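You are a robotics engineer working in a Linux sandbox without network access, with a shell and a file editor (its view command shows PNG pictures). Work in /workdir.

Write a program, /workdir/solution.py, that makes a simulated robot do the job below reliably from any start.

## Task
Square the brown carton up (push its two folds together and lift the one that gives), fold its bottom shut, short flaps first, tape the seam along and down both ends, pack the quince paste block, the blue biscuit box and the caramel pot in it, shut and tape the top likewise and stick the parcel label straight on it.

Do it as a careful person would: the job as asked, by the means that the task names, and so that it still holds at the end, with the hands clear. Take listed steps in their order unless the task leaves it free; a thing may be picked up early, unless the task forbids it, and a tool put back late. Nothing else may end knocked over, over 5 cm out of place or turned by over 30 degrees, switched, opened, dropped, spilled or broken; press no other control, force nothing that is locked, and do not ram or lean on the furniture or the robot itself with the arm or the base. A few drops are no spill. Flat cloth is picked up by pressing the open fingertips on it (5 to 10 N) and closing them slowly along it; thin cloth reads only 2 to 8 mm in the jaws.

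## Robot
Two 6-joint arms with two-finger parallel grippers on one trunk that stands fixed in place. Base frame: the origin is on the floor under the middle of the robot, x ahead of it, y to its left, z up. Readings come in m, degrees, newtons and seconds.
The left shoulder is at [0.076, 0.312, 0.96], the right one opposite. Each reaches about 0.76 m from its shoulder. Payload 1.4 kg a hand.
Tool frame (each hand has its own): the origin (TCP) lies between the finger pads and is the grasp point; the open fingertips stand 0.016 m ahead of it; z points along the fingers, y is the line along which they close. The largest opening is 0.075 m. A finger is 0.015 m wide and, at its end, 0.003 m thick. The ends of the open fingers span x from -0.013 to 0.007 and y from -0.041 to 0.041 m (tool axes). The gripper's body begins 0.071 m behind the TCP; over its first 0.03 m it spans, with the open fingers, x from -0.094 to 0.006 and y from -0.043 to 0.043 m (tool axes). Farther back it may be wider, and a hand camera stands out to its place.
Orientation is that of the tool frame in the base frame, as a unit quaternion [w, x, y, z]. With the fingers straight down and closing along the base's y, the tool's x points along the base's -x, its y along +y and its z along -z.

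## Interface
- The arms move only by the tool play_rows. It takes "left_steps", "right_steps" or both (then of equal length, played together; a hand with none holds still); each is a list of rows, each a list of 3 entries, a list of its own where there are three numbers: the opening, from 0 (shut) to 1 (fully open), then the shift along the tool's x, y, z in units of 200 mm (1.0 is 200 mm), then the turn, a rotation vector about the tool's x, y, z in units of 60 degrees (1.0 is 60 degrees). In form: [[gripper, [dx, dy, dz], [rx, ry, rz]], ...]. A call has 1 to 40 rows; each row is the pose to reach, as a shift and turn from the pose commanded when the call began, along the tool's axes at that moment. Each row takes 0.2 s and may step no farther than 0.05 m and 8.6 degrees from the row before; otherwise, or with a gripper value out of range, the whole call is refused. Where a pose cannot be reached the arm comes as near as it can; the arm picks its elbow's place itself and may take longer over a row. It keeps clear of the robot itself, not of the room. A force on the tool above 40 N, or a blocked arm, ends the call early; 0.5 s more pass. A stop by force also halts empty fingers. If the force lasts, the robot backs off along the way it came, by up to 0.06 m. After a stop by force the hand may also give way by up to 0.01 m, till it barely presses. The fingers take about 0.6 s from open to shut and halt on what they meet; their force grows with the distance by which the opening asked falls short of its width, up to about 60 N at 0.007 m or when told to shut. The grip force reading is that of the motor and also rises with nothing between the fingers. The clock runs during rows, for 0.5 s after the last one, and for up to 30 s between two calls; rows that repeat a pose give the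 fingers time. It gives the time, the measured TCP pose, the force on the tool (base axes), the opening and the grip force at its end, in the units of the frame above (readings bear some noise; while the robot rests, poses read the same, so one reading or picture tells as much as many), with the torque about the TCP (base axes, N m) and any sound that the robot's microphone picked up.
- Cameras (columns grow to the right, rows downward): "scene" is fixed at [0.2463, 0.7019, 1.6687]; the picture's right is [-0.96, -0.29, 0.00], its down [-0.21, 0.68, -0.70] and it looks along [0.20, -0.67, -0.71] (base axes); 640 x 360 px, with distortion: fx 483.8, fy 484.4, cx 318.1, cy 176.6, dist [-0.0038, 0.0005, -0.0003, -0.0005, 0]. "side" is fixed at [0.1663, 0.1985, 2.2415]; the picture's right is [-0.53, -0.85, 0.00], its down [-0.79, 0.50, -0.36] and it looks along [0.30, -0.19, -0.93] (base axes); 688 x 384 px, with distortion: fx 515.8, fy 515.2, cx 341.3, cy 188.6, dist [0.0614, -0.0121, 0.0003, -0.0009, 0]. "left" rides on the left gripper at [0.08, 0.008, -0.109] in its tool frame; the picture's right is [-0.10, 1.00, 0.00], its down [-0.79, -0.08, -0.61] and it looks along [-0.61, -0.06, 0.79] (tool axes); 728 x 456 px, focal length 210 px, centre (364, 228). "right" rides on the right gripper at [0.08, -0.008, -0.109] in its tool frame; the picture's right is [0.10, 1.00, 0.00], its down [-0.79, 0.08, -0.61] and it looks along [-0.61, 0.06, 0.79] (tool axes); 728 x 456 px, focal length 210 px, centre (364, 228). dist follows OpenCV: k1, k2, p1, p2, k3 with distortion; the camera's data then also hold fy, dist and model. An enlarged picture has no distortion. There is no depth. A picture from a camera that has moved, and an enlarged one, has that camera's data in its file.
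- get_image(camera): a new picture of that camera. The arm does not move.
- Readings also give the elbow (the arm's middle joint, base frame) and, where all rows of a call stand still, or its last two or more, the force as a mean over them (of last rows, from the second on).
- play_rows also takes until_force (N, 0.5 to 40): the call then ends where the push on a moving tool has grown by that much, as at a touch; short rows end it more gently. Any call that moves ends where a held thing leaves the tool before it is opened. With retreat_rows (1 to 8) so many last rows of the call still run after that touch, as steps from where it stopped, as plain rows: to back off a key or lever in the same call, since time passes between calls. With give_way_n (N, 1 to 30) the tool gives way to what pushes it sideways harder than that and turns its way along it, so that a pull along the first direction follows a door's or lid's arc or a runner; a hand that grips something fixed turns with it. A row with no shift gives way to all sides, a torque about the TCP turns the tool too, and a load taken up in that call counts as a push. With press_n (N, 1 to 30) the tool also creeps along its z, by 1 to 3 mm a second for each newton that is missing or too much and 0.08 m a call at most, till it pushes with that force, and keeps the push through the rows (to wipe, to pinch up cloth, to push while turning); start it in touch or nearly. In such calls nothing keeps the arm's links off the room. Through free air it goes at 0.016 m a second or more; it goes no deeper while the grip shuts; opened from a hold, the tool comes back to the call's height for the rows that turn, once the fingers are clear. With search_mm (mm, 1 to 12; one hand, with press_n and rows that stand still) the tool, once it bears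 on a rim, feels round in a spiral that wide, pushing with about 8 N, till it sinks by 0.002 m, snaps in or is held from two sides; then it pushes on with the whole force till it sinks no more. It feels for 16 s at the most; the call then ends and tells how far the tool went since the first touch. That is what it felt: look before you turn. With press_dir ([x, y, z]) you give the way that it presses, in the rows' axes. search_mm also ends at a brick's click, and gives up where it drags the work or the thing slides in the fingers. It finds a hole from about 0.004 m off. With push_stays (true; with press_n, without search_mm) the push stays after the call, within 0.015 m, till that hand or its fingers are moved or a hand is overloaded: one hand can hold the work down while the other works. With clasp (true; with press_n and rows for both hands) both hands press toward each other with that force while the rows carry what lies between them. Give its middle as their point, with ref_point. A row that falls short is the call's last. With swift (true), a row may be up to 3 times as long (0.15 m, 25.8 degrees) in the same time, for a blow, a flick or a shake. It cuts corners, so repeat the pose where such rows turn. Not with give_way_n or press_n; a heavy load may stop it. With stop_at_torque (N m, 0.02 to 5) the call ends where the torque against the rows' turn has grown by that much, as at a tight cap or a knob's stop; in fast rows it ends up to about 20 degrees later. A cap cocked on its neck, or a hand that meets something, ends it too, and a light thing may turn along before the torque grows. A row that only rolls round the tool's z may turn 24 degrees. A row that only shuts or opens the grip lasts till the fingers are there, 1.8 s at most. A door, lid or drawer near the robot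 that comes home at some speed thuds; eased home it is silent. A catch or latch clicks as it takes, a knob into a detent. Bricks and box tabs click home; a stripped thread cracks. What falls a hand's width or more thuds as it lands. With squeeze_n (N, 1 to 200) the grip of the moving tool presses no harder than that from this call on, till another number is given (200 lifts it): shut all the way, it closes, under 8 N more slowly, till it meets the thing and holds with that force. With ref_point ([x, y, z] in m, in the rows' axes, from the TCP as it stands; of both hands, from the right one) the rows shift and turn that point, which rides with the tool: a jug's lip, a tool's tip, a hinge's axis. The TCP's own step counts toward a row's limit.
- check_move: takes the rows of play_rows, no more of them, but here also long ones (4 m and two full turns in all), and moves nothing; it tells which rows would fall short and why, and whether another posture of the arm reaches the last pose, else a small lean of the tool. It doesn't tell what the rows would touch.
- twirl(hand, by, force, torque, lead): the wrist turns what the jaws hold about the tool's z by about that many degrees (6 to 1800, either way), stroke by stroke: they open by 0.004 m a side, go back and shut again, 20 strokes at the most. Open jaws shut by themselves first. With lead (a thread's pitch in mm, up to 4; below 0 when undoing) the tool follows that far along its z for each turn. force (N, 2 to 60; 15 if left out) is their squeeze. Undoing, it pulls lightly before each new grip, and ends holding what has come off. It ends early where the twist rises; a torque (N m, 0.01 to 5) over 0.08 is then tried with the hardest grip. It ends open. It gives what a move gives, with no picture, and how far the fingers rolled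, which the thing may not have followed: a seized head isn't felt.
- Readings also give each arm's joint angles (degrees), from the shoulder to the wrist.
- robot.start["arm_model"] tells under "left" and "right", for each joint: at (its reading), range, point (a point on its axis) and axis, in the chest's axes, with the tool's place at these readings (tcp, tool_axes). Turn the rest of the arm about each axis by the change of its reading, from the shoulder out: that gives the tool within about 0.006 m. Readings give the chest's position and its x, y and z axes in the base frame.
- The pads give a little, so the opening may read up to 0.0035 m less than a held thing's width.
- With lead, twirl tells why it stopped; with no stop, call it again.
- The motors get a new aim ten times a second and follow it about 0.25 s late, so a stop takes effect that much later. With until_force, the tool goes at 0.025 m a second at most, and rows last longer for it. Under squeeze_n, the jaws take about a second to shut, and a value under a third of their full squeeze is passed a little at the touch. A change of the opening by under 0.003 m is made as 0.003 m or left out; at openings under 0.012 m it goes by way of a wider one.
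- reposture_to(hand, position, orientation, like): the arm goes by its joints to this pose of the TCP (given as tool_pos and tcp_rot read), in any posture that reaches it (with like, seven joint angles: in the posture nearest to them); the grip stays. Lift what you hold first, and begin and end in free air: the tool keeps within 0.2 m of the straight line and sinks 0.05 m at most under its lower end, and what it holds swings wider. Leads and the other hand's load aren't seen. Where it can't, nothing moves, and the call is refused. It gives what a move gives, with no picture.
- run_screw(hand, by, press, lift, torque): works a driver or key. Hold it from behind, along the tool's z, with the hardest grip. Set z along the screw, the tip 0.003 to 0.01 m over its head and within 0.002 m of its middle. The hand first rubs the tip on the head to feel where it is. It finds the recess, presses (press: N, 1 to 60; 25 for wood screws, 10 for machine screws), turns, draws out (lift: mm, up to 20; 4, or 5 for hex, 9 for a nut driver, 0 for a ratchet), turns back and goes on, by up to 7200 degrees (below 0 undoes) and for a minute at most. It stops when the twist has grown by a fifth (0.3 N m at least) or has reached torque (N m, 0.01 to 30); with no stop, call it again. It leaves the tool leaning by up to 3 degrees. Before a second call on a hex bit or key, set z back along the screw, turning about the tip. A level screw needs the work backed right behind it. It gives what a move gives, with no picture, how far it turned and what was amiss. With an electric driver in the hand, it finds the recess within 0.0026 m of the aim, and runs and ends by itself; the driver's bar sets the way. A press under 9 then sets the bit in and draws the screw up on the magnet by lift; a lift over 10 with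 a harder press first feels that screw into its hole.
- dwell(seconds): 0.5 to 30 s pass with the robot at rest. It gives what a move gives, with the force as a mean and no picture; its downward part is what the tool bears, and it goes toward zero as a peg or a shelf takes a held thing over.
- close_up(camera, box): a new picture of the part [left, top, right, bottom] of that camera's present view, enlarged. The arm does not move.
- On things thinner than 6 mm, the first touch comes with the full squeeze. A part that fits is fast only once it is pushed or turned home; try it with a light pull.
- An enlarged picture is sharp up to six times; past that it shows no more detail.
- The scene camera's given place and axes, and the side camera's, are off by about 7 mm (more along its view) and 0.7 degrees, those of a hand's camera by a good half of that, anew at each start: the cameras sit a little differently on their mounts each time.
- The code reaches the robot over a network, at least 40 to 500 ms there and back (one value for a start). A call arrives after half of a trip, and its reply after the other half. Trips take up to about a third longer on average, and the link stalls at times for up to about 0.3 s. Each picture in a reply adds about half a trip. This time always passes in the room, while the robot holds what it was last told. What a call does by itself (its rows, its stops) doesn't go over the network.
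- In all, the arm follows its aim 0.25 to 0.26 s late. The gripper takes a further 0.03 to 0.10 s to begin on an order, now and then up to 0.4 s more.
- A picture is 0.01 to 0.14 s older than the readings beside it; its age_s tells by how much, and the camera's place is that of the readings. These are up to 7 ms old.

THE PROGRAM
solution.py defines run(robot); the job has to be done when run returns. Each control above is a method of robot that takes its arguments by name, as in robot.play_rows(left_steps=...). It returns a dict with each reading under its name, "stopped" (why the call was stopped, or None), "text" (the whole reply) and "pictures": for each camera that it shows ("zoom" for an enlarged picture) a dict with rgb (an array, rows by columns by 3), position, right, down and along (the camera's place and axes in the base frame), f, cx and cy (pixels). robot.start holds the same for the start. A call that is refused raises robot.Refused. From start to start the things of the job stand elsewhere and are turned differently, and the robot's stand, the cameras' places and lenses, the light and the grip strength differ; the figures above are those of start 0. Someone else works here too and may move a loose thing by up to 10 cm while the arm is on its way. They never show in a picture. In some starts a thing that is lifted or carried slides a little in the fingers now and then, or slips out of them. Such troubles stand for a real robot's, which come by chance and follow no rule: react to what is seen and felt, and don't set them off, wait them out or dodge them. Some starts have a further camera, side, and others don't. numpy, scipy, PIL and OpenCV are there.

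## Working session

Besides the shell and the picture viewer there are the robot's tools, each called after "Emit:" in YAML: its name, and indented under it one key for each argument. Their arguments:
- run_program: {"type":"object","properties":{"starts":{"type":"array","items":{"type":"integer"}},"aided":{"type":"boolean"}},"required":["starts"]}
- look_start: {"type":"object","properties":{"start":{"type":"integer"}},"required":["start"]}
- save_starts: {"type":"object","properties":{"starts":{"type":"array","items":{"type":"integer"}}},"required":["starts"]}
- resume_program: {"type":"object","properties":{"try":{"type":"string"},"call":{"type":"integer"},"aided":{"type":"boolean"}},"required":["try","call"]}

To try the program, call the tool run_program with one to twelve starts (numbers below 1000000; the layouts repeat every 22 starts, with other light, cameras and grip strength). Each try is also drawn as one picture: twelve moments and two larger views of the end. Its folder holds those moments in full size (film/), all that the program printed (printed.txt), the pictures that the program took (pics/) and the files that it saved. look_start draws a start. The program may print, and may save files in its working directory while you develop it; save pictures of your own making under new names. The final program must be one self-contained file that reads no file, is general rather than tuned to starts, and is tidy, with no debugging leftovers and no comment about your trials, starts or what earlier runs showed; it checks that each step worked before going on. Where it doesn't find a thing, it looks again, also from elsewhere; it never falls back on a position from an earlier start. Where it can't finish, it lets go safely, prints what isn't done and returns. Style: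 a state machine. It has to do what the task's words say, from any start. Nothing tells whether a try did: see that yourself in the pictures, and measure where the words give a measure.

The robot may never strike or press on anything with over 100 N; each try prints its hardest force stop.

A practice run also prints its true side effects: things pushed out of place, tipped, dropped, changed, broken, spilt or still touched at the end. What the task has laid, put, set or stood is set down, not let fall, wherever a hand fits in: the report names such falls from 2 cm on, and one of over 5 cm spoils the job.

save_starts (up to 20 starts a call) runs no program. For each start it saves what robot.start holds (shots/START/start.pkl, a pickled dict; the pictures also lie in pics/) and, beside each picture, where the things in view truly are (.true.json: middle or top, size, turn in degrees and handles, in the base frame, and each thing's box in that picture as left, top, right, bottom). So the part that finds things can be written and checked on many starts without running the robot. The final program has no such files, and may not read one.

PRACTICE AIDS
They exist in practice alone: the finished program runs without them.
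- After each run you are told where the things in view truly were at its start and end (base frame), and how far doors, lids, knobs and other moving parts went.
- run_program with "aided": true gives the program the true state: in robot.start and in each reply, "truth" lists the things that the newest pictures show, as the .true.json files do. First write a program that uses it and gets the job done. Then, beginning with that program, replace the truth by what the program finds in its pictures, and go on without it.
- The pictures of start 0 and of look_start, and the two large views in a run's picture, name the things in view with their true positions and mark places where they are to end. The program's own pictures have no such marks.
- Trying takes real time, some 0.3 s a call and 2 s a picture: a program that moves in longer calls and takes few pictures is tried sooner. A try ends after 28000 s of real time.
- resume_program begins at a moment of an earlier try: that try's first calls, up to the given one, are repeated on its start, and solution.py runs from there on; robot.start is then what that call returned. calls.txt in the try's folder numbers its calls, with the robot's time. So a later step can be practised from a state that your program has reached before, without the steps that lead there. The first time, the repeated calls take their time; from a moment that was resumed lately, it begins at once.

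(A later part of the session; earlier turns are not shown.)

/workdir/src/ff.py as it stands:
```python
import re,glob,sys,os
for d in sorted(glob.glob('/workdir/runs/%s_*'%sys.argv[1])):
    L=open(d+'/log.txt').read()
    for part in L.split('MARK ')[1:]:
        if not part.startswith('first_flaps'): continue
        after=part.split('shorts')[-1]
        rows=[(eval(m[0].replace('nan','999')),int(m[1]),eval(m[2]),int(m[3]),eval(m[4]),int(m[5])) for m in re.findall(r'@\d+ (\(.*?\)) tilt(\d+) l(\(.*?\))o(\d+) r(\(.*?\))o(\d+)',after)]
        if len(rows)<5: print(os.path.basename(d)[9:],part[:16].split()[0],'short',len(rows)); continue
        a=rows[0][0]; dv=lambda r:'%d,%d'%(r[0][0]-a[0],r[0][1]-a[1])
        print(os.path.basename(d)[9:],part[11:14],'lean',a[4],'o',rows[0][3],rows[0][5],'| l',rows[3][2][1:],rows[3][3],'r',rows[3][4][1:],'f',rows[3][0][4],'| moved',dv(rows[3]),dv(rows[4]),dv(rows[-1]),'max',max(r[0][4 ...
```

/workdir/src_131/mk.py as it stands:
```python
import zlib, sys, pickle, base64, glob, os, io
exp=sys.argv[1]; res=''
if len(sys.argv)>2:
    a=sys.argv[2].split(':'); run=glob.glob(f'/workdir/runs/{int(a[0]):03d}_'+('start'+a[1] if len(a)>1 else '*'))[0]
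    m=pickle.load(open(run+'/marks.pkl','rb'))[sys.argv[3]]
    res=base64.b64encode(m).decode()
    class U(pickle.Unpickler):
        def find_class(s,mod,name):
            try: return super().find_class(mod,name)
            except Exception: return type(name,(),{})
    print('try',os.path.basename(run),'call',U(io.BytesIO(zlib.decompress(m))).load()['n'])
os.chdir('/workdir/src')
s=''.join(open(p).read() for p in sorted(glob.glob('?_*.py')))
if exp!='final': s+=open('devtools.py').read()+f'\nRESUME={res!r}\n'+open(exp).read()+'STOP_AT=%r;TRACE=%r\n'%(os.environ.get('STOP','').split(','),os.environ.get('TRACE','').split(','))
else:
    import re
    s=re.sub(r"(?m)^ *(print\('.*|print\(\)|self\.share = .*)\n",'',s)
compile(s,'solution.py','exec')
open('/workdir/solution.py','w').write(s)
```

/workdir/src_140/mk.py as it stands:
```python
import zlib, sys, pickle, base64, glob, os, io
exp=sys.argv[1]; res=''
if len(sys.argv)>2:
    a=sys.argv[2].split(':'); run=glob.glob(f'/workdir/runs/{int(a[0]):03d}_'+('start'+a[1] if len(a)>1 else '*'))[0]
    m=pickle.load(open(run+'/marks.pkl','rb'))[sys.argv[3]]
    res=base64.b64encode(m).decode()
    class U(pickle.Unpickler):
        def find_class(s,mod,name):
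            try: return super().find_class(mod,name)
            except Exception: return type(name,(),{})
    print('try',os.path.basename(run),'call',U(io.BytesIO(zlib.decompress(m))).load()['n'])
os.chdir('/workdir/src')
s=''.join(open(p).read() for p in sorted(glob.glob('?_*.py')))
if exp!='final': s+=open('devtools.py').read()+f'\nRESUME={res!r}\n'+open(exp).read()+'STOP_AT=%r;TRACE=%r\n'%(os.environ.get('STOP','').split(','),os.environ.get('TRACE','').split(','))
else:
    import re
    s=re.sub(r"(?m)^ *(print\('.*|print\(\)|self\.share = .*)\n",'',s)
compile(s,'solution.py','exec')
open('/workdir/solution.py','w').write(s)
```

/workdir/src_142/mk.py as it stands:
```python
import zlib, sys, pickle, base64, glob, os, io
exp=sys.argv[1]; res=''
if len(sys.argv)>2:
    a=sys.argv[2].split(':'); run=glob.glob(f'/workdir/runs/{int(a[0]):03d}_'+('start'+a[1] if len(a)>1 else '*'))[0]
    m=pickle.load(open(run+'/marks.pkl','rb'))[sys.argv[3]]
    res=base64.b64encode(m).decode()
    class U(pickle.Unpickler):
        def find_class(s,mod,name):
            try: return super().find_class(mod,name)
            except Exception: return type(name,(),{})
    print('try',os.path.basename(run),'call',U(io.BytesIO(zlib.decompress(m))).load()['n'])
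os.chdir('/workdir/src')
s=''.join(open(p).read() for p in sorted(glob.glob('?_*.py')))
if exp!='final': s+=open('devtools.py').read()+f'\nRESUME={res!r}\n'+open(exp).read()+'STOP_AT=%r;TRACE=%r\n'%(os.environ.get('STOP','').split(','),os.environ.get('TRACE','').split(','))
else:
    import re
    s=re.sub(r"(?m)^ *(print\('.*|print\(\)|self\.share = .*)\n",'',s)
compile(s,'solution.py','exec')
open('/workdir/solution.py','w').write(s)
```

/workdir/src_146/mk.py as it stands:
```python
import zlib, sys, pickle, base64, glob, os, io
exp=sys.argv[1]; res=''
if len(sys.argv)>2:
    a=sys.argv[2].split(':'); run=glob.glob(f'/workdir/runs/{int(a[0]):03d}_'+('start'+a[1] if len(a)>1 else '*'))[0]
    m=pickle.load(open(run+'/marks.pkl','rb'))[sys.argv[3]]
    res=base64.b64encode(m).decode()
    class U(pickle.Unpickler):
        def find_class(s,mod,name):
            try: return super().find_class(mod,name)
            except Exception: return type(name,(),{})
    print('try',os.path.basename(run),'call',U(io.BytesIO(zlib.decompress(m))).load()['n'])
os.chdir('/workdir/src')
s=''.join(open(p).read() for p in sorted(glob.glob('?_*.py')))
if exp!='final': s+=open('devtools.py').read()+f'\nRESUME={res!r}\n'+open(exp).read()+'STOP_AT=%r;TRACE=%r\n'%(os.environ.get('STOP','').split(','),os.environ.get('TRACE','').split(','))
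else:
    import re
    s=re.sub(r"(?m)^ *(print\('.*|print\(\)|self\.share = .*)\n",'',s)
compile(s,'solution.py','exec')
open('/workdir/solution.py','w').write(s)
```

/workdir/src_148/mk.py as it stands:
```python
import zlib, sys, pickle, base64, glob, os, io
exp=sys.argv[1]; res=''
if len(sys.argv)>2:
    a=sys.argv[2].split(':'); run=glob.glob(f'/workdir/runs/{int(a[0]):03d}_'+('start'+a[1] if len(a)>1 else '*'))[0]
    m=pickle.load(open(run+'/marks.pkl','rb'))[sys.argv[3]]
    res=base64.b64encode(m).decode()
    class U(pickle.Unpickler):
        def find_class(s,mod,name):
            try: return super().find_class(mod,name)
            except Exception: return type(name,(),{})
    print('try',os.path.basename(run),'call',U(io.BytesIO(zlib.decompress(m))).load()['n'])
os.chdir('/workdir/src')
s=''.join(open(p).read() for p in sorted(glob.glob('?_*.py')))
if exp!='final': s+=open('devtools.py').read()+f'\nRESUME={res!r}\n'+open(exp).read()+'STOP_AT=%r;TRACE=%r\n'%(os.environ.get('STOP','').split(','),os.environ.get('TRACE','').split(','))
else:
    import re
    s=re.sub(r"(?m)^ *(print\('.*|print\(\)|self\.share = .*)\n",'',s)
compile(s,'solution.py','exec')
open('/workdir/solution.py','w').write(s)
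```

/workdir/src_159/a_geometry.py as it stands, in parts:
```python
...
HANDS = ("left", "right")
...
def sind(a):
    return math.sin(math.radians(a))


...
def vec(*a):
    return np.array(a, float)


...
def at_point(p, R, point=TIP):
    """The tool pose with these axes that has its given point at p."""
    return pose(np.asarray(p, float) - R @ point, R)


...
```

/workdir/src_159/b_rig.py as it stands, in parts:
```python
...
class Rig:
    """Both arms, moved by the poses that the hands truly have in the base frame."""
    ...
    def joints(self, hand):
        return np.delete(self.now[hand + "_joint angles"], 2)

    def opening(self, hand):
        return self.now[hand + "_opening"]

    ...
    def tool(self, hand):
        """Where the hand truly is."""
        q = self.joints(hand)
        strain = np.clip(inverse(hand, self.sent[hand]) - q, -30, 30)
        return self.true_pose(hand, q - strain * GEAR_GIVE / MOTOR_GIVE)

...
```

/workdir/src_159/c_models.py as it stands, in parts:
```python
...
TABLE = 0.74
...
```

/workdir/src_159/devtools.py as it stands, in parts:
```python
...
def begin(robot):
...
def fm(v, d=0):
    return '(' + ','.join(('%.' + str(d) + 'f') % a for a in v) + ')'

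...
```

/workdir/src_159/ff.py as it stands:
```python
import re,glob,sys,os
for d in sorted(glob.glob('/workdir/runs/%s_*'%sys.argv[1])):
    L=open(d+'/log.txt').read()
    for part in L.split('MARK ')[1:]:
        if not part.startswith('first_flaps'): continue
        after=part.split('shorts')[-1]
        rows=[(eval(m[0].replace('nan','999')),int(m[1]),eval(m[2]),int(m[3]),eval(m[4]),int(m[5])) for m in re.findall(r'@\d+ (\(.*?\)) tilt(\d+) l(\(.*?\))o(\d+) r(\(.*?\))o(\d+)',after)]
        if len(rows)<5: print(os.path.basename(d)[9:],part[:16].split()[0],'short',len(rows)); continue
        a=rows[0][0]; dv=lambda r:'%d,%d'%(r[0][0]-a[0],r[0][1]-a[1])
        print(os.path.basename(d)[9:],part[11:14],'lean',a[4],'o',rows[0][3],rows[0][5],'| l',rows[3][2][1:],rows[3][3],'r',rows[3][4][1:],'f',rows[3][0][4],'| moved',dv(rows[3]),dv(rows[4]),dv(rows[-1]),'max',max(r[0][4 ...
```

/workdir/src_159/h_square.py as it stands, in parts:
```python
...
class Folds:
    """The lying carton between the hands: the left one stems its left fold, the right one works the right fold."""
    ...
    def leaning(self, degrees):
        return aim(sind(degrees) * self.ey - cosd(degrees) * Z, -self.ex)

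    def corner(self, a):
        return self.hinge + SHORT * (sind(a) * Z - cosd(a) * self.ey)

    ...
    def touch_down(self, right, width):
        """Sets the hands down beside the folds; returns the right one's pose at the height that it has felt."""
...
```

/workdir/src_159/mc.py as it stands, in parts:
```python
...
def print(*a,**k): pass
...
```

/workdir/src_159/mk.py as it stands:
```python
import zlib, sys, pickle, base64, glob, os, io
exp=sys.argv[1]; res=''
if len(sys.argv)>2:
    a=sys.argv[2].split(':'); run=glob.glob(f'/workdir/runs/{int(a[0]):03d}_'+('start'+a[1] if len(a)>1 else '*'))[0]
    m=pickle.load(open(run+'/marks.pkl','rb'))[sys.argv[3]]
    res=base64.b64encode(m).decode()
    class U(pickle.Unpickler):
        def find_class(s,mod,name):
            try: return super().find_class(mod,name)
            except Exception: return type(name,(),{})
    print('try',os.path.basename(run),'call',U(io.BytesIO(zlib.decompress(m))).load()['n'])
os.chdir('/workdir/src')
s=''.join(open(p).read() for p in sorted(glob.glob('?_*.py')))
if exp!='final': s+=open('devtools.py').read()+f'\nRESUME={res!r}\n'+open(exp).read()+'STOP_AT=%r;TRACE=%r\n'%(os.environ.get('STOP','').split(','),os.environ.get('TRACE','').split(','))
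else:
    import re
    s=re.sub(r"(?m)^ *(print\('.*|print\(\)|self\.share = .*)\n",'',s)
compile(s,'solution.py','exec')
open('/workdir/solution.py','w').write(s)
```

```bash
cd /workdir/src; python3 ff.py 161; echo; grep -n "" /workdir/runs/161_start234/log.txt | sed -n '/MARK/p;/\[/p;/at trouble/p' | cut -c1-230 | head -70; echo; awk '/MARK first_flaps5/,/MARK second_flap/' /workdir/runs/161_start228/log.txt | cut -c1-200 | head -40
```

```text
214 147 lean 32 o 34 31 | l (-61, 10) 36 r (-60, 9) f 51 | moved -4,-1 -5,-1 -7,-1 max 90 end (50, 87, 0, 86)
214 429 lean 28 o 45 42 | l (-55, 10) 35 r (-57, 11) f 51 | moved -2,0 -2,0 -3,0 max 90 end (49, 87, -8, 87)
228 200 lean 39 o 36 20 | l (-63, 12) 36 r (-64, 12) f 52 | moved -2,-1 -3,-1 -6,-4 max 90 end (50, 86, -1, 87)
228 588 lean -2 o 75 74 | l (137, 210) 75 r (-69, 7) f -2 | moved 0,0 1,0 1,0 max -2 end (-2, 18, -8, 69)
228 636 lean 36 o 36 22 | l (-62, 13) 36 r (-66, 12) f 51 | moved -2,0 -2,0 -4,-1 max 90 end (50, 87, -10, 87)
229 142 lean 32 o 38 37 | l (-63, 9) 35 r (-63, 11) f 51 | moved -4,0 -4,0 -6,-1 max 90 end (50, 86, -1, 87)
229 493 lean 35 o 35 20 | l (-60, 9) 35 r (-63, 9) f 51 | moved -2,-1 -2,-1 -4,-2 max 90 end (49, 87, -7, 87)
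230 145 lean 30 o 36 35 | l (-72, 11) 35 r (-67, 5) f 50 | moved -4,-1 -5,-1 -2,-2 max 90 end (50, 85, 0, 88)
230 412 lean 38 o 36 18 | l (-66, 11) 36 r (-67, 5) f 49 | moved -4,-1 -4,-1 -6,-1 max 90 end (50, 87, -5, 86)
231 149 lean 34 o 35 34 | l (-65, 11) 34 r (-62, 12) f 51 | moved -3,-1 -4,-1 -7,-1 max 90 end (50, 87, -1, 86)
231 419 lean 32 o 36 34 | l (-63, 12) 36 r (-64, 11) f 50 | moved -2,-1 -3,-1 -4,-1 max 90 end (49, 87, -7, 86)
232 139 lean 34 o 35 30 | l (-66, 13) 35 r (-65, 10) f 51 | moved -3,-1 -3,0 -5,-2 max 90 end (50, 86, -1, 87)
232 397 lean 31 o 42 40 | l (-63, 13) 36 r (-65, 10) f 51 | moved -2,-1 -2,-1 -3,-2 max 90 end (50, 87, -6, 86)
233 128 lean 35 o 26 31 | l (-66, 10) 36 r (-67, 9) f 51 | moved -6,-1 -6,-1 -6,-2 max 90 end (50, 86, 0, 88)
233 394 lean 31 o 36 35 | l (-64, 10) 36 r (-66, 10) f 51 | moved -2,-1 -2,-1 -3,-1 max 90 end (49, 87, -7, 86)
234 191 lean 33 o 35 33 | l (-60, 11) 34 r (-61, 10) f 51 | moved -4,0 -4,0 -4,-1 max 90 end (50, 88, 0, 85)
234 625 lean 31 o 35 33 | l (-58, 10) 35 r (-60, 10) f 51 | moved -1,0 -1,0 -3,0 max 90 end (49, 87, -7, 87)
235 135 lean 27 o 44 43 | l (-70, 13) 36 r (-67, 11) f 51 | moved -4,-1 -4,0 -6,-3 max 90 end (50, 88, -1, 86)
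235 396 lean 34 o 35 28 | l (-67, 14) 35 r (-69, 9) f 51 | moved -2,-1 -2,-1 -3,-2 max 90 end (49, 87, -7, 87)
236 146 lean 32 o 35 35 | l (-64, 12) 35 r (-62, 9) f 51 | moved -4,0 -4,0 -3,-1 max 90 end (50, 87, 0, 86)
236 420 lean 35 o 35 19 | l (-61, 12) 35 r (-62, 9) f 51 | moved -3,-1 -3,0 -4,-1 max 90 end (49, 87, -6, 86)
237 164 lean 30 o 42 40 | l (-60, 11) 35 r (-58, 10) f 50 | moved -5,-1 -5,-1 -6,-2 max 90 end (50, 87, -1, 86)
237 435 lean 37 o 37 19 | l (-59, 13) 37 r (-59, 9) f 50 | moved -3,-1 -3,-1 -5,-1 max 90 end (50, 87, -7, 87)
238 151 lean 33 o 34 33 | l (-71, 12) 35 r (-67, 7) f 50 | moved -4,-1 -5,-1 -4,-2 max 90 end (50, 86, 0, 88)
238 413 lean 36 o 37 19 | l (-66, 14) 37 r (-66, 9) f 50 | moved -3,-1 -2,-1 -3,-1 max 90 end (49, 87, -6, 86)

2:MARK clear37 t36
13:MARK drag120 t136
16:MARK drag129 t151
19:MARK square138 t164
21:   [144 play_rows] stopped in row 8 (left hand): the force on the tool passed its limit at 40 N (the readings are from after the stop)
23:   at trouble L p(459,64,757) e(-0,-0,-0) 0.0d F(1,0,-1) o0.0 | R p(474,-315,764) e(0,-0,0) 0.0d F(-2,-0,0) o9.9
27:MARK square158 t192
35:MARK stand178 t250
38:MARK first_flaps191 t273
58:MARK second_flap231 t323
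62:MARK tape254 t370
63: slid (-2.8,0.3,1.6) 9 2.1 a-0 [[95. 11.]] R(291,-369,68)T(286,-370,66,-134,-114,89)
64: slid (-2.7,0.1,1.6) 9 2.0 a-0 [[90.  2.]] R(120,-149,29)T(119,-152,30,50,1,-2)
67: slid (-3.2,0.3,2.1) 9 1.2 a0 [[91. 10.]] box (-1,5,1) [[97. 31.]] R(140,-2,-39)T(140,-2,-35,79,1,-2)
68: 130,-44(130,2,-44)0 120,-44(121,1,-43)1 120,-44(121,-1,-43)1 120,-30(121,-1,-29)2 120,-14(122,-1,-14)3 L (-61,-2,-3) 120,-12(120,0,-10)3 124,22(124,1,20)3 97,22(97,0,19)3 95,14(95,-8,10)4 80,14(94,-6,11)4 60,14(71,-2,10)5 45,1
69: 20,14(7,3,11)8 -10,14(-18,1,11)10 -40,14(-44,-2,11)11 -70,14(-72,-1,8)13 -89,14(-91,-1,8)14 -100,20(-103,6,18)14 slid (-3.4,-0.8,3.1) 9 -1.2 a1 [[92. 10.]] box (-0,2,0) [[27.  0.]] R(-103,6,18)T(-106,6,16,43,1,-1)
70: -129,18(-126,4,21)14 -126,-32(-128,0,-34)14 -120,-32(-119,-3,-34)14 -120,-32(-117,-1,-31)14 -120,-32(-117,-1,-31)15 -120,-32(-117,-0,-32)15 -120,-16(-117,-0,-22)15 -120,-16(-117,0,-17)16 -120,-35(-117,2,-27)16 -120,-35(-117,2,
74:MARK turn325 t482
77:MARK place342 t516
80:MARK flare355 t534
83:MARK pack367 t549
89:MARK pack391 t579
90:   [403 play_rows] heard: thud | stopped in row 15 (left hand): the held thing left the tool
92:   at trouble L p(505,126,974) e(-0,-0,0) 0.0d F(6,-3,3) o19.1 | R p(315,-338,1095) e(0,0,0) 0.0d F(1,-0,1) o0.0
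95:MARK recover413 t610
99:MARK bring429 t615
105:MARK place469 t662
109:MARK pack483 t680
115:MARK pack506 t714
116:   [516 play_rows] stopped in row 9 (left hand): the held thing left the tool
118:   at trouble L p(405,333,964) e(0,-0,0) 0.0d F(-4,0,-1) o22.0 | R p(314,-336,1095) e(-0,-0,-0) 0.0d F(-1,0,-1) o29.7
121:MARK recover526 t741
125:MARK pack536 t744
126:   [543 play_rows] stopped in row 7 (left hand): the held thing left the tool
128:   at trouble L p(406,333,916) e(0,-0,-0) 0.0d F(-2,-0,-1) o22.0 | R p(313,-337,1095) e(0,-0,-0) 0.0d F(-0,0,-1) o44.7
131:MARK recover553 t768
135:MARK pack563 t771
136:   [572 play_rows] stopped in row 8 (left hand): the held thing left the tool
138:   at trouble L p(403,331,955) e(-0,-0,-0) 0.0d F(3,0,0) o39.8 | R p(315,-335,1097) e(0,0,-0) 0.0d F(0,-1,1) o59.6
141:MARK recover582 t796
145:MARK pack592 t799
151:MARK spread611 t825
155:MARK first_flaps625 t841
177:MARK second_flap667 t893
182:MARK tape690 t942
183: slid (-1.7,0.1,2.6) 9 2.6 a0 [[92. 11.]] R(244,-395,138)T(239,-395,137,-136,-117,89)
184: slid (-1.6,-0.5,2.5) 9 3.1 a-0 [[93.  7.]] R(119,-150,30)T(118,-153,30,50,0,-1)
187: slid (5.4,-0.5,3.8) 7 2.1 a0 [[72. 10.]] box (5,-0,5) [[150.   3.]] R(138,4,-52)T(131,5,-50,81,0,-2)
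188: 130,-44(128,4,-47)0 120,-44(114,2,-44)1 120,-44(115,-0,-40)1 120,-30(114,-1,-29)1 120,-14(118,-1,-12)2 120,-44(115,1,-46)3 120,-30(114,1,-29)4 120,-14(119,-1,-12)4 L (-64,-1,-4) 120,-12(116,-2,-18)4 124,22(125,-1,23)4 97,22(9
189: 20,14(9,4,6)10 -10,14(-17,2,6)11 -40,14(-43,1,6)13 -70,14(-72,-0,7)15 -89,14(-89,-0,7)16 -100,20(-102,6,18)16 slid (3.9,-0.5,4.8) 9 -2.9 a2 [[79.  9.]] box (-6,2,-1) [[14.  0.]] R(-102,7,18)T(-99,6,20,43,1,-1)
190: -129,18(-127,2,20)16 -126,-32(-128,2,-34)16 -120,-32(-116,-3,-31)16 -120,-32(-117,-1,-33)16 -120,-32(-116,-1,-32)17 -120,-32(-116,-1,-33)17 -120,-16(-115,0,-17)18 -120,-35(-116,2,-32)18 -120,-50(-116,3,-48)19   [751 play_rows
196:MARK label763 t1058
202:MARK smooth790 t1101

MARK first_flaps588 t907
  @589 (475,15,89,90,-2,-36,-8,-37) tilt0 l(137,-73,108)o75 r(-165,-74,85)o75 (-0,1,2)
   confirm (0,0,-0) 0.83 (0,0,-0) 0.83
  @594 (475,15,89,90,-2,-42,-8,-37) tilt0 l(135,-76,57)o75 r(-165,-74,25)o75 (0,1,4)
  @596 (475,15,89,90,-2,-53,-8,-37) tilt0 l(135,-76,44)o75 r(-165,-74,23)o75 (3,1,3)
  @598 (475,15,89,90,-2,-55,-8,-37) tilt0 l(135,-75,42)o75 r(-165,-74,23)o75 (1,-1,0)
  @600 (475,15,89,90,-2,-55,-8,-37) tilt0 l(134,-74,41)o74 r(-165,-74,23)o75 (4,1,1)
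  @602 (475,35,90,90,-2,54,-8,116) tilt0 l(2,-67,43)o74 r(-82,-70,0)o74 (-1,-8,11)
   shorts (43,1)

   at trouble L p(539,50,897) e(8,-52,80) 15.0d F(-1,-8,11) o74.2 | R p(543,-57,856) e(14,19,42) 8.1d F(4,1,6) o74.2
 T: sq89.9 bb=90 bt=-2 ft=-8 lb=90 lt=116 rb=90 rt=54 p(476,35,792) x(-0.00,0.00,1.00) y(0.01,-1.00,0.00)
first_flaps: a short flap doesn't go down
  @607 (475,35,90,90,-2,48,-8,116) tilt0 l(-2,-65,46)o75 r(-81,-70,1)o74 (0,0,1)
  @609 (475,35,90,90,-2,18,-8,116) tilt0 l(57,-62,158)o75 r(-81,-70,1)o74 (-1,-0,-2)
  @611 (475,35,90,90,-2,18,-8,116) tilt0 l(228,137,210)o75 r(-81,-70,1)o74 (1,1,2)
  @614 (475,35,90,90,-2,18,-8,103) tilt0 l(229,137,210)o75 r(-77,-69,7)o75 (1,0,-0)
  @616 (476,35,90,90,-2,18,-8,69) tilt0 l(229,137,210)o75 r(-133,-61,157)o75 (2,0,1)
  @618 (476,35,90,90,-2,18,-8,69) tilt0 l(229,137,210)o75 r(-371,153,250)o75 (0,0,0)
   box (476,35,90,90,-2,18,-8,69) e (-2,-1,-0,0,1,9,2,-18)  a0.92
   goods c(-61,-4,-72)y79 t0 b(28,-1,-75)y1 t3 q(22,0,-37)y1 t3
MARK spread623 t943
   confirm (-1,-0,-0) 0.72 (-1,-0,-0) 0.72
   box (476,35,90,90,-2,18,-10,69) e (-3,-1,-0,0,1,7,2,-17)  a0.95
   goods c(-61,-4,-72)y79 t0 b(28,-1,-75)y1 t3 q(22,0,-37)y1 t3
MARK first_flaps636 t960
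  @637 (476,35,90,90,-2,18,-10,69) tilt0 l(111,-72,117)o75 r(-81,-70,120)o75 (0,-0,1)
   confirm (2,-0,-0) 0.71 (2,-0,-1) 0.69
  @642 (476,35,90,90,-2,18,-10,69) tilt0 l(110,-74,57)o75 r(-79,-70,57)o75 (4,1,-0)
  @644 (476,35,90,90,-2,18,-10,69) tilt0 l(110,-72,53)o75 r(-81,-70,54)o75 (0,-0,1)
  @646 (474,26,90,90,-2,100,nan,110) tilt0 l(69,-71,6)o75 r(-59,-72,-4)o75 (1,0,9)
   shorts (6,-4)
  @648 (475,26,90,90,36,99,-10,91) tilt0 l(67,-61,13)o36 r(-53,-68,15)o22 (2,-0,4)
  @650 (474,26,89,90,49,99,-10,87) tilt0 l(67,-61,13)o36 r(-54,-66,10)o3 (1,-2,4)
  @652 (474,26,89,90,49,99,-10,87) tilt0 l(67,-61,13)o36 r(-54,-66,9)o3 (1,-0,5)
  @654 (473,26,89,90,51,99,-10,87) tilt0 l(67,-62,13)o36 r(-53,-66,12)o3 (2,-1,5)
  @656 (473,26,89,90,51,87,-10,87) tilt0 l(143,-34,27)o36 r(-53,-66,12)o3 (-0,-2,-2)
  @658 (473,26,89,90,51,87,-10,87) tilt0 l(39,-20,55)o36 r(-53,-66,12)o3 (2,-0,1)
  @660 (473,26,89,90,51,87,-10,87) tilt0 l(39,-18,48)o36 r(-53,-66,12)o3 (-3,1,-0)
  @662 (473,26,89,90,51,87,-10,87) tilt0 l(39,-17,47)o36 r(-53,-66,12)o3 (-2,0,-0)
```

```bash
cd /workdir/src; sed -n 13,36p /workdir/runs/161_start234/log.txt | cut -c1-250; sed -n 138,146p /workdir/runs/161_start234/calls.txt; grep -n "def square_up" -B32 -A52 h_square.py; awk '/MARK pack5/,/MARK first_flaps588/' /workdir/runs/161_start228/log.txt | cut -c1-200 | tail -14
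```

```text
MARK drag120 t136
   confirm (-5,-0,0) 0.90 (-4,-1,0) 0.93
   tube (467,-136,4,2) e (-4,-2,-0,-0) tilt0 a0.98
MARK drag129 t151
   confirm (-5,-0,0) 0.86 (-2,0,-0) 0.82
   tube (465,-125,2,2) e (-4,-2,0,-0) tilt0 a0.98
MARK square138 t164
   confirm (-1,-1,0) 0.88 (-0,-1,0) 0.86
   [144 play_rows] stopped in row 8 (left hand): the force on the tool passed its limit at 40 N (the readings are from after the stop)

   at trouble L p(459,64,757) e(-0,-0,-0) 0.0d F(1,0,-1) o0.0 | R p(474,-315,764) e(0,-0,0) 0.0d F(-2,-0,0) o9.9
 T: sq2.0  p(466,-50,814) x(1.00,0.04,0.00) y(-0.04,1.00,0.00)
square: stopped in row 8 (left hand): the force on the tool passed its limit at 40 N (the readings are from after the stop); the commanded pose is now the measured one
   tube (465,-132,2,2) e (-4,-2,-0,-0) tilt0 a0.98
MARK square158 t192
   confirm (-0,-1,0) 0.88 (-0,-1,0) 0.86
   flat 356.5
   gave 5.5
   lifted 41
   85: 86
   101: 104
   tube (456,-79,2,93) e (-3,-3,0,1) tilt0 a0.95
MARK stand178 t250
   confirm (-0,2,-0) 0.71 (-0,2,-0) 0.71
138 164.1 s get_image
139 166.8 s play_rows
140 166.9 s close_up
141 167.0 s get_image
142 167.1 s get_image
143 171.4 s play_rows
144 173.3 s play_rows
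145 173.4 s get_image
146 175.0 s dwell
112-
113-    def pass_square(self):
114-        self.follow()
115-        stages = ((54, 0.028, 6, 3), (70, 0.035, 5, 3.5), (82, 0.041, 4.5, 5))
116-        self.rig.go(*[self.pushing(*stage) for stage in stages if stage[0] > self.rest - 6], step=0.008)
117-        print('   85: %.0f' % self.reached(0.041))
118-        self.left = turned(self.left, self.ex, -9, apply(self.left, TIP))
119-        for ahead in (5, 6.5, 8, 10):
120-            self.rig.go(self.pushing(101, 0.05, ahead, 1.2 * ahead), step=0.008, widths={"right": 0.05})
121-            print('   101: %.0f' % self.reached(0.05))
122-            if self.reached(0.05) > 96:
123-                return self.follow()
124-        raise Trouble("the tube doesn't go past square")
125-
126-    def lean_over(self):
127-        """The left hand makes room and the right one presses the tube over for a while."""
128-        rig, ey = self.rig, self.ey
129-
130-        def pressing(a, down, ahead=0.0):
131-            return rig.order("right", self.notch(a, 0.075), ahead * ey - down * Z)
132-        rig.go(self.pushing(101, 0.05, 3, 15), step=0.01)
133-        rig.move("left", *[shifted(rig.tool("left"), aside * ey + up * Z) for aside, up in ((0.02, 0.015), (0.06, 0.06), (0.08, 0.16))])
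134-        rig.move("right", *[pressing(a, np.interp(a, (95, 110, 140), (15, 11, 6)), np.interp(a, (95, 110), (3, 0))) for a in np.linspace(105, 138, 6)],
135-                 step=0.01, width=0.075)
136-        rig.wait(20)
137-        rig.move("right", *[pressing(a, 3) for a in np.linspace(130, 92, 6)], shifted(pressing(92, 0), 0.06 * Z), step=0.01)
138-
139-
140-def lies_flat(scene):
141-    return scene.tube[3] < 8
142-
143-
144:def square_up(scene):
145-    """Opens the carton and leans it so far past square that it springs back to square."""
146-    folds = Folds(scene)
147-    if lies_flat(scene):
148-        folds.lift()
149-    else:
150-        folds.take_up()
151-    folds.pass_square()
152-    folds.lean_over()
153-    scene.tube = vec(*scene.tube[:3], 90)
154-
155-
156-def stand_up(scene):
157-    """Takes the tube by its upper bottom flap and stands it bottom up on the packing spot."""
158-    rig, square = scene.rig, scene.tube[3]
159-    C = on_table(scene.tube) @ FLAT_TO_TUBE
160-    hinge = flap_frame("back", "bottom", 0, square)[0]
161-    E = pose((*packing_spot(scene)[:2], TABLE + FLAP + HIGH / 2), rot(Y, 90)) @ pose((0, -hinge[1] / 2, 0))
162-    corners = np.concatenate(panels(np.eye(4), square, {}))
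163-
164-    def hand(s, clear, approach):
165-        F = pose(blend(C, E, s)[:3, 3], rot(Z, -s * s * scene.tube[2]) @ C[:3, :3] @ rot(Y, 90 * s))
166-        F = shifted(F, (TABLE + clear - apply(F, corners)[:, 2].min()) * Z)
167-        G = pose(hinge - 0.037 * X - 0.015 * Y, aim(toward(approach), cross(toward(approach), Z)))
168-        return F @ turned(G, Y, max(18 - 90 * s, sind(90 * s) - 8 * cosd(90 * s)), hinge)
169-    approach = max(range(33, 43, 3), key=lambda a: rig.comfort("right", hand(0, -0.012, a) @ pose(-0.07 * Z), *[hand(s, 0.02, a) for s in (0, 0.3, 0.6, 1)]))
170-    P = hand(0, 0, approach)
171-    A = shifted(P, -0.012 * Z)
172-    before = rig.eased("right", A @ pose(-0.08 * Z))
173-    rig.travel({"right": 0.045}, right=[shifted(before, 0.12 * Z), before])
174-    scene.confirm_carton(["right"])
175-    rig.move("right", A, step=0.015)
176-    rig.settle(right=A)
177-    rig.jaws(15, right=0)
178-    if rig.opening("right") < 0.001:
179-        raise Trouble("the flap is not in the jaws")
180-    rig.move("right", P, *[hand(s, 0.025, approach) for s in np.linspace(0.1, 1, 10)], step=0.02, turn=6, carrying=True)
181-    rig.move("right", hand(1, 0.005, approach), hand(1, -0.003, approach), step=0.008)
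182-    scene.tube, scene.box = None, vec(*packing_spot(scene), square, *UPRIGHT)
183-    rig.jaws(right=0.03)
184-    rig.move("right", rig.eased("right", rig.cmd["right"] @ pose(-0.085 * Z)))
   down (-0,-1,0)
   box (475,15,89,90,0,-36,-1,-37) e (-2,-1,-0,0,1,14,11,-2)  a0.85
   goods c(-61,-4,-72)y79 t0 b(29,-1,-75)y-0 t3
MARK pack554 t861
   confirm (-0,1,-0) 0.81 (-0,1,-0) 0.81
   grip q (-1,1,6) 0.83 T(-0,1,5)tilt9
   down (-5,-0,0)
   box (475,15,89,90,0,-36,-1,-37) e (-2,-1,0,0,1,14,11,-2)  a0.91
   goods c(-61,-4,-72)y79 t0 b(29,-1,-75)y1 t3 q(22,1,-37)y1 t3
MARK spread576 t890
   confirm (-1,-0,-0) 0.94 (-1,-0,-0) 0.94
   box (475,15,89,90,-2,-36,-8,-37) e (-2,-1,-0,0,1,37,5,3)  a0.90
   goods c(-61,-4,-72)y79 t0 b(29,-1,-75)y1 t3 q(22,1,-37)y1 t3
MARK first_flaps588 t907
```

```bash
cd /workdir/src; sed -n 36,111p h_square.py; cat f_scene.py
```

```text
        return self.hinge + SHORT * (sind(a) * Z - cosd(a) * self.ey)

    def on_top(self, width):
        """From the corner to the upper fingertip, which lies on the top wall while the lower one is behind the corner."""
        return min(0.037, 1.24 * width) * self.ey + CARD * Z

    def notch(self, a, width):
        return at_point(self.corner(a) + self.on_top(width), self.leaning(np.interp(a, (95, 135), (36, 8))), vec(0, width / 2, 0.016))

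    def between(self, right, ahead, down):
        return {"left": self.rig.order("left", self.left, -ahead * self.ey - 4 * Z), "right": self.rig.order("right", right, ahead * self.ey - down * Z)}

    def pushing(self, a, width, ahead, down):
        return {**self.between(self.notch(a, width), ahead, down), "width": {"right": width}}

    def held_fold(self):
        return apply(self.rig.tool("left"), (0, 0.003, 0.016)) - 0.003 * self.ey

    def follow(self):
        self.hinge = self.hinge + self.ey * ((self.held_fold() - self.hinge) @ self.ey - LONG)

    def reached(self, width):
        """The corner's angle, from the length of the diagonal between the hands."""
        span = apply(self.rig.tool("right"), (0, width / 2, 0.016)) - self.on_top(width) - self.held_fold()
        return math.degrees(math.acos(np.clip(((span @ self.ey) ** 2 + span[2] ** 2 - LONG ** 2 - SHORT ** 2) / (2 * LONG * SHORT), -1, 1)))

    def touch_down(self, right, width):
        """Sets the hands down beside the folds; returns the right one's pose at the height that it has felt."""
        rig = self.rig

        def beside(up):
            return {"left": shifted(self.left, 0.02 * self.ey + up * Z), "right": shifted(right, -0.02 * self.ey + up * Z)}
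        rig.travel({"left": 0, "right": width}, **{h: [rig.eased(h, beside(up)[h]) for up in (0.05 + 0.1 * sind(self.rest), 0.05)] for h in HANDS})
        self.scene.confirm_carton(HANDS)
        rig.go(*map(beside, np.linspace(0.013, -0.008, 15)), step=0.012)
        self.left, right = (shifted(T, (rig.tool(h) - T)[2, 3] * Z) for h, T in zip(HANDS, (self.left, right)))
        return right

    def lift(self):
        """Pushes the folds of the flat carton together and lifts the right one, which gives."""
        rig, fold = self.rig, self.corner(self.rest)
        narrow = (fold[2] + 0.001 - TABLE) / sind(36) - 0.006   # one finger slides on the table, the other meets the fold
        right = self.touch_down(at_point(fold + 0.002 * self.ey, self.leaning(36), vec(0, narrow / 2 + 0.003, 0.016)), narrow)

        def lifting(push, up, down=-0.5):
            return self.between(shifted(right, up * Z + (SHORT - math.sqrt(SHORT ** 2 - up ** 2)) * self.ey), push, down)

        def apart():
            return norm(apply(rig.tool("right"), TIP) - self.held_fold())
        rig.go(lifting(2, 0, 3), lifting(7, 0, 3), step=0.006)
        self.left, right = (shifted(T, apply(rig.tool(h), TIP) - apply(T, TIP)) for h, T in zip(HANDS, (self.left, right)))
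        flat = apart()
        print('   flat %.1f' % (1000 * flat))
        for push in (15, 20, 25):
            rig.go(lifting(9, 0.001), lifting(push, 0.006), lifting(push, 0.014), step=0.005)
            rig.go(lifting(push, 0.026), lifting(push - 3, 0.04), step=0.004)
            print('   gave %.1f' % (1000 * (flat - apart())))
            if flat - apart() > 0.0025:
                break
        if not 0.0025 < flat - apart() < 0.035:
            rig.go(lifting(4, 0), lifting(0, 0), step=0.008)
            raise Trouble("the folds don't give")
        rig.go(lifting(9, 0.06), lifting(7, 0.08), self.pushing(48, narrow, 6, 1.5), step=0.006)
        print('   lifted %.0f' % self.reached(narrow))
        if not 25 < self.reached(narrow) < 56:
            raise Trouble("the tube doesn't open between the hands")

    def take_up(self):
        """Takes a tube that is partly open between the hands and slides it back to the opening spot."""
        width, back = np.interp(self.rest, (54, 82), (0.028, 0.041)), (opening_spot(self.scene) - self.scene.tube)[1] * self.ey
        push = np.interp(self.rest, (10, 48, 82), (10, 6, 3))
        self.touch_down(shifted(self.notch(self.rest, width), 0.008 * Z), width)
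        self.rig.go(self.pushing(self.rest, width, push, 0), step=0.006)
        self.left, self.hinge = shifted(self.left, back), self.hinge + back
        self.scene.tube[:2] += back[:2]
        self.rig.go(self.pushing(max(self.rest, 48), width, min(push, 6), 1.5), step=0.006)


# ================================================================ what is known of the table

HOME = {"left": vec(-8, -20, 109, 57, 63, -14), "right": vec(-24, -24, 104, 63, 58, -30)}
UPRIGHT, ONE_FOLDED, FOLDED, SHUT = (0, 0, 0, 0), (50, 86, 0, 86), (50, 86, 50, 86), (90, 90, 90, 90)
FLAP_STATES = (UPRIGHT, (0, 60, 0, 60), (22, 80, 0, 84), ONE_FOLDED, FOLDED, SHUT)


def near(place, spot, distance, degrees):
    return norm(place[:2] - spot[:2]) < distance and abs(wrap(place[2] - spot[2])) < degrees


class Scene:
    """The places of the things and the carton's state, as last seen."""

    def __init__(self, rig):
        self.rig, self.places, self.overview, self.edges = rig, {}, None, None
        self.tube = None                      # the lying carton: x, y, yaw, corner
        self.box, self.legs = None, True      # the standing one: x, y, heading, corner, four flaps
        self.gun_home = None                  # where the gun belongs
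        self.gun_away = False
        self.put_back = dict.fromkeys(HANDS)  # for a hand that carries something, what sets that down again
        self.vacated, self.leeway = None, 1   # the place that the carton last seemed to have left; how lenient that check is

    def survey(self, postures):
        views, self.places = calibrate(self.rig, postures)
        self.overview = next(view for view in views if view.camera == "scene")
        flat = self.places.pop(FLAT)
        self.tube = vec(flat[0], flat[1], wrap(flat[2], 180), 2.0)
        bare = cv2.morphologyEx(np.uint8(top_view(views, TABLE)[TOP] > 0.5), cv2.MORPH_OPEN, np.ones((5, 5)))
        _, parts, sizes, _ = cv2.connectedComponentsWithStats(bare)
        cells = GRID[parts == 1 + np.argmax(sizes[1:, cv2.CC_STAT_AREA])]
        self.edges = cv2.convexHull(cells.astype(np.float32))

    def support(self, point):
        """How far a point lies inside the table's edge."""
        return cv2.pointPolygonTest(self.edges, (float(point[0]), float(point[1])), True)

    def home(self, *hands):
        self.rig.travel(**{h: self.rig.true_pose(h, HOME[h]) for h in hands or HANDS})

    def views(self, point, radius, hands=HANDS):
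        return [self.rig.zoom(self.overview, point, radius)] + [self.rig.look(h) for h in hands]

    # ---- loose things

    def see(self, name, views, *other_looks):
        """Updates a thing's place from the views; returns the one of its looks that fits best, or None."""
        others = {other: place for other, place in self.places.items() if other not in (name, *other_looks)}
        bodies = [apply(on_table(place), body) for other, place in others.items() for body in KINDS[other].bodies]
        views = [view.beside(bodies + (lying(self.tube) if self.box is None else standing(self.box, self.legs))) for view in views]
        found = {look: find(views, look, others.values(), self.places.get(look)) for look in (name, *other_looks)}
        tipped = [look for look in other_looks if found[look][0] is not None and not white_on_top(views, look, found[look][0])]
        look = max([name, *tipped], key=lambda look: found[look][1])
        if found[look][0] is None:
            return None
        self.places = {**others, look: found[look][0]}
        return look

    def approach(self, name, hand, width, way, within=0.012):
        """Brings the hand near a thing and makes sure that this is still where it was seen, from afar if the hand hides it."""
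        known = self.places[name]
        self.rig.travel({hand: width}, **{hand: way})
        hidden = not self.see(name, self.views(on_table(known)[:3, 3] + 0.05 * Z, 0.18, [hand]))
        if hidden:
            self.rig.travel(**{hand: way[0]})
            self.seek(name)
        print('   approach', name, hidden, fm((self.places[name] - known) * (1000, 1000, 1)))
        if norm((self.places[name] - known)[:2]) > within:
            raise Trouble(f"the {name} has moved")
        if hidden:
            self.rig.travel(**{hand: way})

    def seek(self, name, *other_looks):
        """Looks for a thing with all cameras, from one posture after another."""
        self.home()
        views = []
        for q in [None, *POSTURES[[6, 0, 3, 5, 4]]]:
            if q is not None:
                self.rig.travel(**{h: self.rig.true_pose(h, q) for h in HANDS})
            views += [self.rig.look(camera) for camera in self.rig.cameras]
            if self.see(name, views, *other_looks):
                return self.home()
        self.home()
        if not any(self.see(name, [view for view in views if view.camera == h], *other_looks) for h in HANDS):
            raise Trouble(f"the {name} is not to be seen")

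    def goods(self, but=None):
        """The goods that lie flat on the table."""
        return [name for name in GOODS if name in self.places and name != but]

    def obstacles(self, but=None):
        blocks = []
        for name, place in self.places.items():
            T, corners = on_table(place), np.concatenate(KINDS[name].bodies)
            if name == LABEL:
                T = on_table((*place[:2], wrap(place[2], 180)))
                blocks.append(block(T, (0.026, 0, 0.037), (0.122, 0.12, 0.075)))
            if name != but:
                blocks.append(block(T, (corners.min(0) + corners.max(0)) / 2, KINDS[name].size))
        return blocks

    # ---- the carton

    def fit_carton(self, views, expected, radii=(30, 15, 8, 4, 3)):
        """The lying tube's or the standing carton's values near the expected ones, and how well the pictures agree."""
        if len(expected) == 4:
            x, votes = fit(views, lambda x: [(lying(x), (CARDBOARD,), (TOP,))], expected, (0.025, 0.025, 9, 10), radii)
        else:
            x, votes = fit(views, lambda x: [(standing(x, self.legs), (CARDBOARD,), (TOP, WHITE))], expected,
                           (0.02, 0.02, 8, 3, 8, 8, 8, 8), radii)
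        return x, agreement(votes[0])

    def carton_views(self, hands=HANDS, wider=0.0):
        if self.box is None:
            return self.views(apply(on_table(self.tube), (0, 0, 0.05)), 0.22 + wider, hands)
        return self.views(self.rim()[:3, 3] - 0.04 * Z, 0.19 + wider, hands)

    def find_carton(self):
        """Sees where the carton is and how far it is folded; returns the views."""
        known = self.tube if self.box is None else self.box
        shapes = [known] + ([vec(*known[:3], corner) for corner in (2, 45, 90)] if self.box is None else
                            [vec(*known[:4], *flaps) for flaps in FLAP_STATES if abs(flaps[1] - known[5::2].mean()) < 45])
        self.home()
        views = self.carton_views()
        for attempt, posture in enumerate([None, None, *POSTURES[[8, 1, 4]]]):
            if posture is not None:
                self.rig.travel(**{h: self.rig.true_pose(h, posture) for h in HANDS})
            if attempt:
                views = self.carton_views(wider=0.13) + views[1:]
            moves = itertools.product(*[np.arange(-0.12, 0.13, 0.04)] * 2, (-25, 0, 25)) if attempt else [(0, 0, 0)]
            fits = [(*self.fit_carton(views[:3], shape + np.pad(move, (0, len(shape) - 3))), shape is known) for move in moves for shape in shapes]
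            x, share = self.fit_carton(views, max(fits, key=lambda f: f[1] + 0.04 * f[2])[0])
            if share > (0.7 if attempt else 0.85):
                self.tube, self.box = (x, None) if self.box is None else (None, x)
                self.share = share, attempt
                if posture is not None:
                    self.home()
                return views
        raise Trouble("the carton is not to be seen")

    def confirm_carton(self, hands):
        """Makes sure, while these hands are on their way to it, that the carton is where it was seen.

        If it was found again at a place that it seemed to have left, these views are rougher than thought."""
        known, views = self.tube if self.box is None else self.box, self.carton_views(hands)
        if self.vacated is not None and near(known, self.vacated, 0.005, 3):
            self.leeway += 1
        (seen, share), (close, close_share) = self.fit_carton(views, known), self.fit_carton(views, known, (8, 4, 3))
        print('   confirm', fm((seen - known)[:3] * (1000, 1000, 1)), '%.2f' % share, fm((close - known)[:3] * (1000, 1000, 1)), '%.2f' % close_share)
        if not near(close if close_share > max(0.6, share - 0.03) else seen, known, 0.012 * self.leeway, 6 * self.leeway):
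            self.vacated = known.copy()
            raise Trouble("the carton has moved")
        self.vacated, self.leeway = None, min(self.leeway, 2)

    def rim(self):
        return rim_frame(self.box, self.legs)
```

```bash
cd /workdir/src; sed -n 20,34p h_square.py; grep -B4 -A7 "passed its limit" /workdir/runs/159_start214/log.txt | cut -c1-200; grep -l "passed its limit" /workdir/runs/*/log.txt /workdir/runs/*/printed.txt | sed 's/.*runs.//' | awk -F/ '{print $1}' | sort -u | tail -32 | tr '\n' ' '; for d in $(ls -d /workdir/runs/{09,1}[0-9]*_start*); do grep -h "^[a-z_]*: .*passed its limit" $d/log.txt $d/printed.txt 2>/dev/null | sed "s|^|$(basename $d) |" | cut -c1-130; done
```

```text
class Folds:
    """The lying carton between the hands: the left one stems its left fold, the right one works the right fold."""

    def __init__(self, scene):
        F = on_table(scene.tube)
        self.scene, self.rig, self.ex, self.ey = scene, scene.rig, F[:3, 0], F[:3, 1]
        self.rest = 2 if scene.tube[3] < 2.8 else scene.tube[3] + 0.5
        self.hinge = apply(F, (0, -0.035, CARD))
        self.left = at_point(apply(F, (0, 0.178, 0)), self.leaning(-36), vec(0, 0.003, 0.016))

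    def leaning(self, degrees):
        return aim(sind(degrees) * self.ey - cosd(degrees) * Z, -self.ex)

   confirm (11,-2,1) 0.55 (-1,-0,-0) 0.65
   tube (485,-117,-0,2) e (-6,-3,-0,-0) tilt0 a0.97
MARK square117 t153
   confirm (-3,1,1) 0.91 (-3,1,1) 0.89
   [123 play_rows] stopped in row 8 (left hand): the force on the tool passed its limit at 40 N (the readings are from after the stop)

   at trouble L p(486,73,758) e(0,0,-0) 0.0d F(0,0,1) o0.0 | R p(485,-306,762) e(-0,-0,-0) 0.0d F(0,0,-0) o10.0
 T: sq2.0  p(491,-41,814) x(1.00,-0.00,0.00) y(0.00,1.00,0.00)
square: stopped in row 8 (left hand): the force on the tool passed its limit at 40 N (the readings are from after the stop); the commanded pose is now the measured one
   tube (485,-126,-0,2) e (-7,-3,-0,-0) tilt0 a0.98
MARK square137 t184
   confirm (-3,1,1) 0.92 (-3,1,1) 0.93
   flat 356.0
   gave 4.9
   lifted 46
   85: 87
006_start13 011_start13 045_start13 069_start13 070_start13 080_start2 080_start3 080_start8 084_start8 090_start11 090_start7 097_start32 097_start46 100_start57 112_start64 113_start100 113_start106 113_start110 115_start106 116_start110 118_start120 129_start134 140_start176 146_start199 148_start217 159_start214 161_start234 090_start11 second_flap: stopped in row 9 (left hand): the force on the tool passed its limit at 40 N (the readings are from after
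090_start7 second_flap: stopped in row 9 (left hand): the force on the tool passed its limit at 40 N (the readings are from after 
097_start32 square: stopped in row 7 (left hand): the force on the tool passed its limit at 40 N (the readings are from after the 
097_start32 spread: stopped in row 1 (right hand): the force on the tool passed its limit at 55 N (the readings are from after the
100_start57 drag: stopped in row 8 (right hand): the force on the tool passed its limit at 40 N (the readings are from after the s
112_start64 spread: stopped in row 12 (right hand): the force on the tool passed its limit at 40 N (the readings are from after th
113_start100 drag: stopped in row 8 (right hand): the force on the tool passed its limit at 40 N (the readings are from after the 
113_start106 square: stopped in row 7 (left hand): the force on the tool passed its limit at 40 N (the readings are from after the
113_start110 second_flap: stopped in row 10 (left hand): the force on the tool passed its limit at 40 N (the readings are from aft
118_start120 tape: stopped in row 1 (right hand): the force on the tool passed its limit at 40 N (the readings are from after the 
129_start134 clear: stopped in row 2 (left hand): the force on the tool passed its limit at 40 N (the readings are from after the 
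140_start176 square: stopped in row 8 (left hand): the force on the tool passed its limit at 40 N (the readings are from after the
146_start199 square: stopped in row 8 (left hand): the force on the tool passed its limit at 40 N (the readings are from after the
146_start199 square: stopped in row 7 (left hand): the force on the tool passed its limit at 40 N (the readings are from after the
148_start217 square: stopped in row 9 (left hand): the force on the tool passed its limit at 40 N (the readings are from after the
159_start214 square: stopped in row 8 (left hand): the force on the tool passed its limit at 40 N (the readings are from after the
161_start234 square: stopped in row 8 (left hand): the force on the tool passed its limit at 40 N (the readings are from after the
```

```bash
cd /workdir/src; cat xt.py; cat > xt.py <<'E'
import builtins
def run(robot):
    scene,rig,extra=begin(robot)
    _play=Rig.play
    def play(self,*a,**k):
        try: _play(self,*a,**k)
        finally:
            builtins.print(rig.robot.n,*[h[0]+fm(1000*rig.tool(h)[:3,3])+'cmd'+fm(1000*rig.cmd[h][:3,3])+fm(rig.joints(h),1)+'o%.1f'%(1000*rig.opening(h))+'g%.0f'%rig.now[h+'_gripper_force']+fm(rig.now[h+'_wrist_force']) for h in HANDS[:1]])
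    Rig.play=play
    folds=Folds(scene); fold=folds.corner(folds.rest)
    narrow = (fold[2] + 0.001 - TABLE) / sind(36) - 0.006
    try: folds.touch_down(at_point(fold + 0.002 * folds.ey, folds.leaning(36), vec(0, narrow / 2 + 0.003, 0.016)), narrow)
    except Trouble as e: builtins.print(e); builtins.print(rig.robot.last['text'][:1500])
E
python3 mk.py xt.py 161:234 square138
```

```text
import builtins
def run(robot):
    scene,rig,extra=begin(robot)
    f=Folds(scene); rng=np.random.default_rng(1)
    def at(up,d): return shifted(f.left,0.025*f.ey+up*Z+d)
    rig.travel({'left':0},left=[rig.eased('left',at(0.05,0))])
    for name,w,n in (('shut fast',0,7),('open fast',0.006,7),('shut slow',0,15),('open slow',0.006,15)):
        rig.jaws(left=w); out=[]
        for k in range(25):
            d=rng.uniform(-0.005,0.005,3)*(1,1,0.3)
            try: rig.move('left',at(0.05,d),at(0.05,d),*[at(u,d) for u in np.linspace(0.012,-0.008,n)],at(0.02,d),step=0.012)
            except Trouble as e:
                out.append(str(e)[11:18]+' z%.1f'%(1000*(apply(rig.tool('left'),(0,.003,.016))[2]-TABLE))); rig.move('left',at(0.03,d)); rig.sync('left')
        builtins.print('RESULT',name,len(out),out)
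try 161_start234 call 138
```

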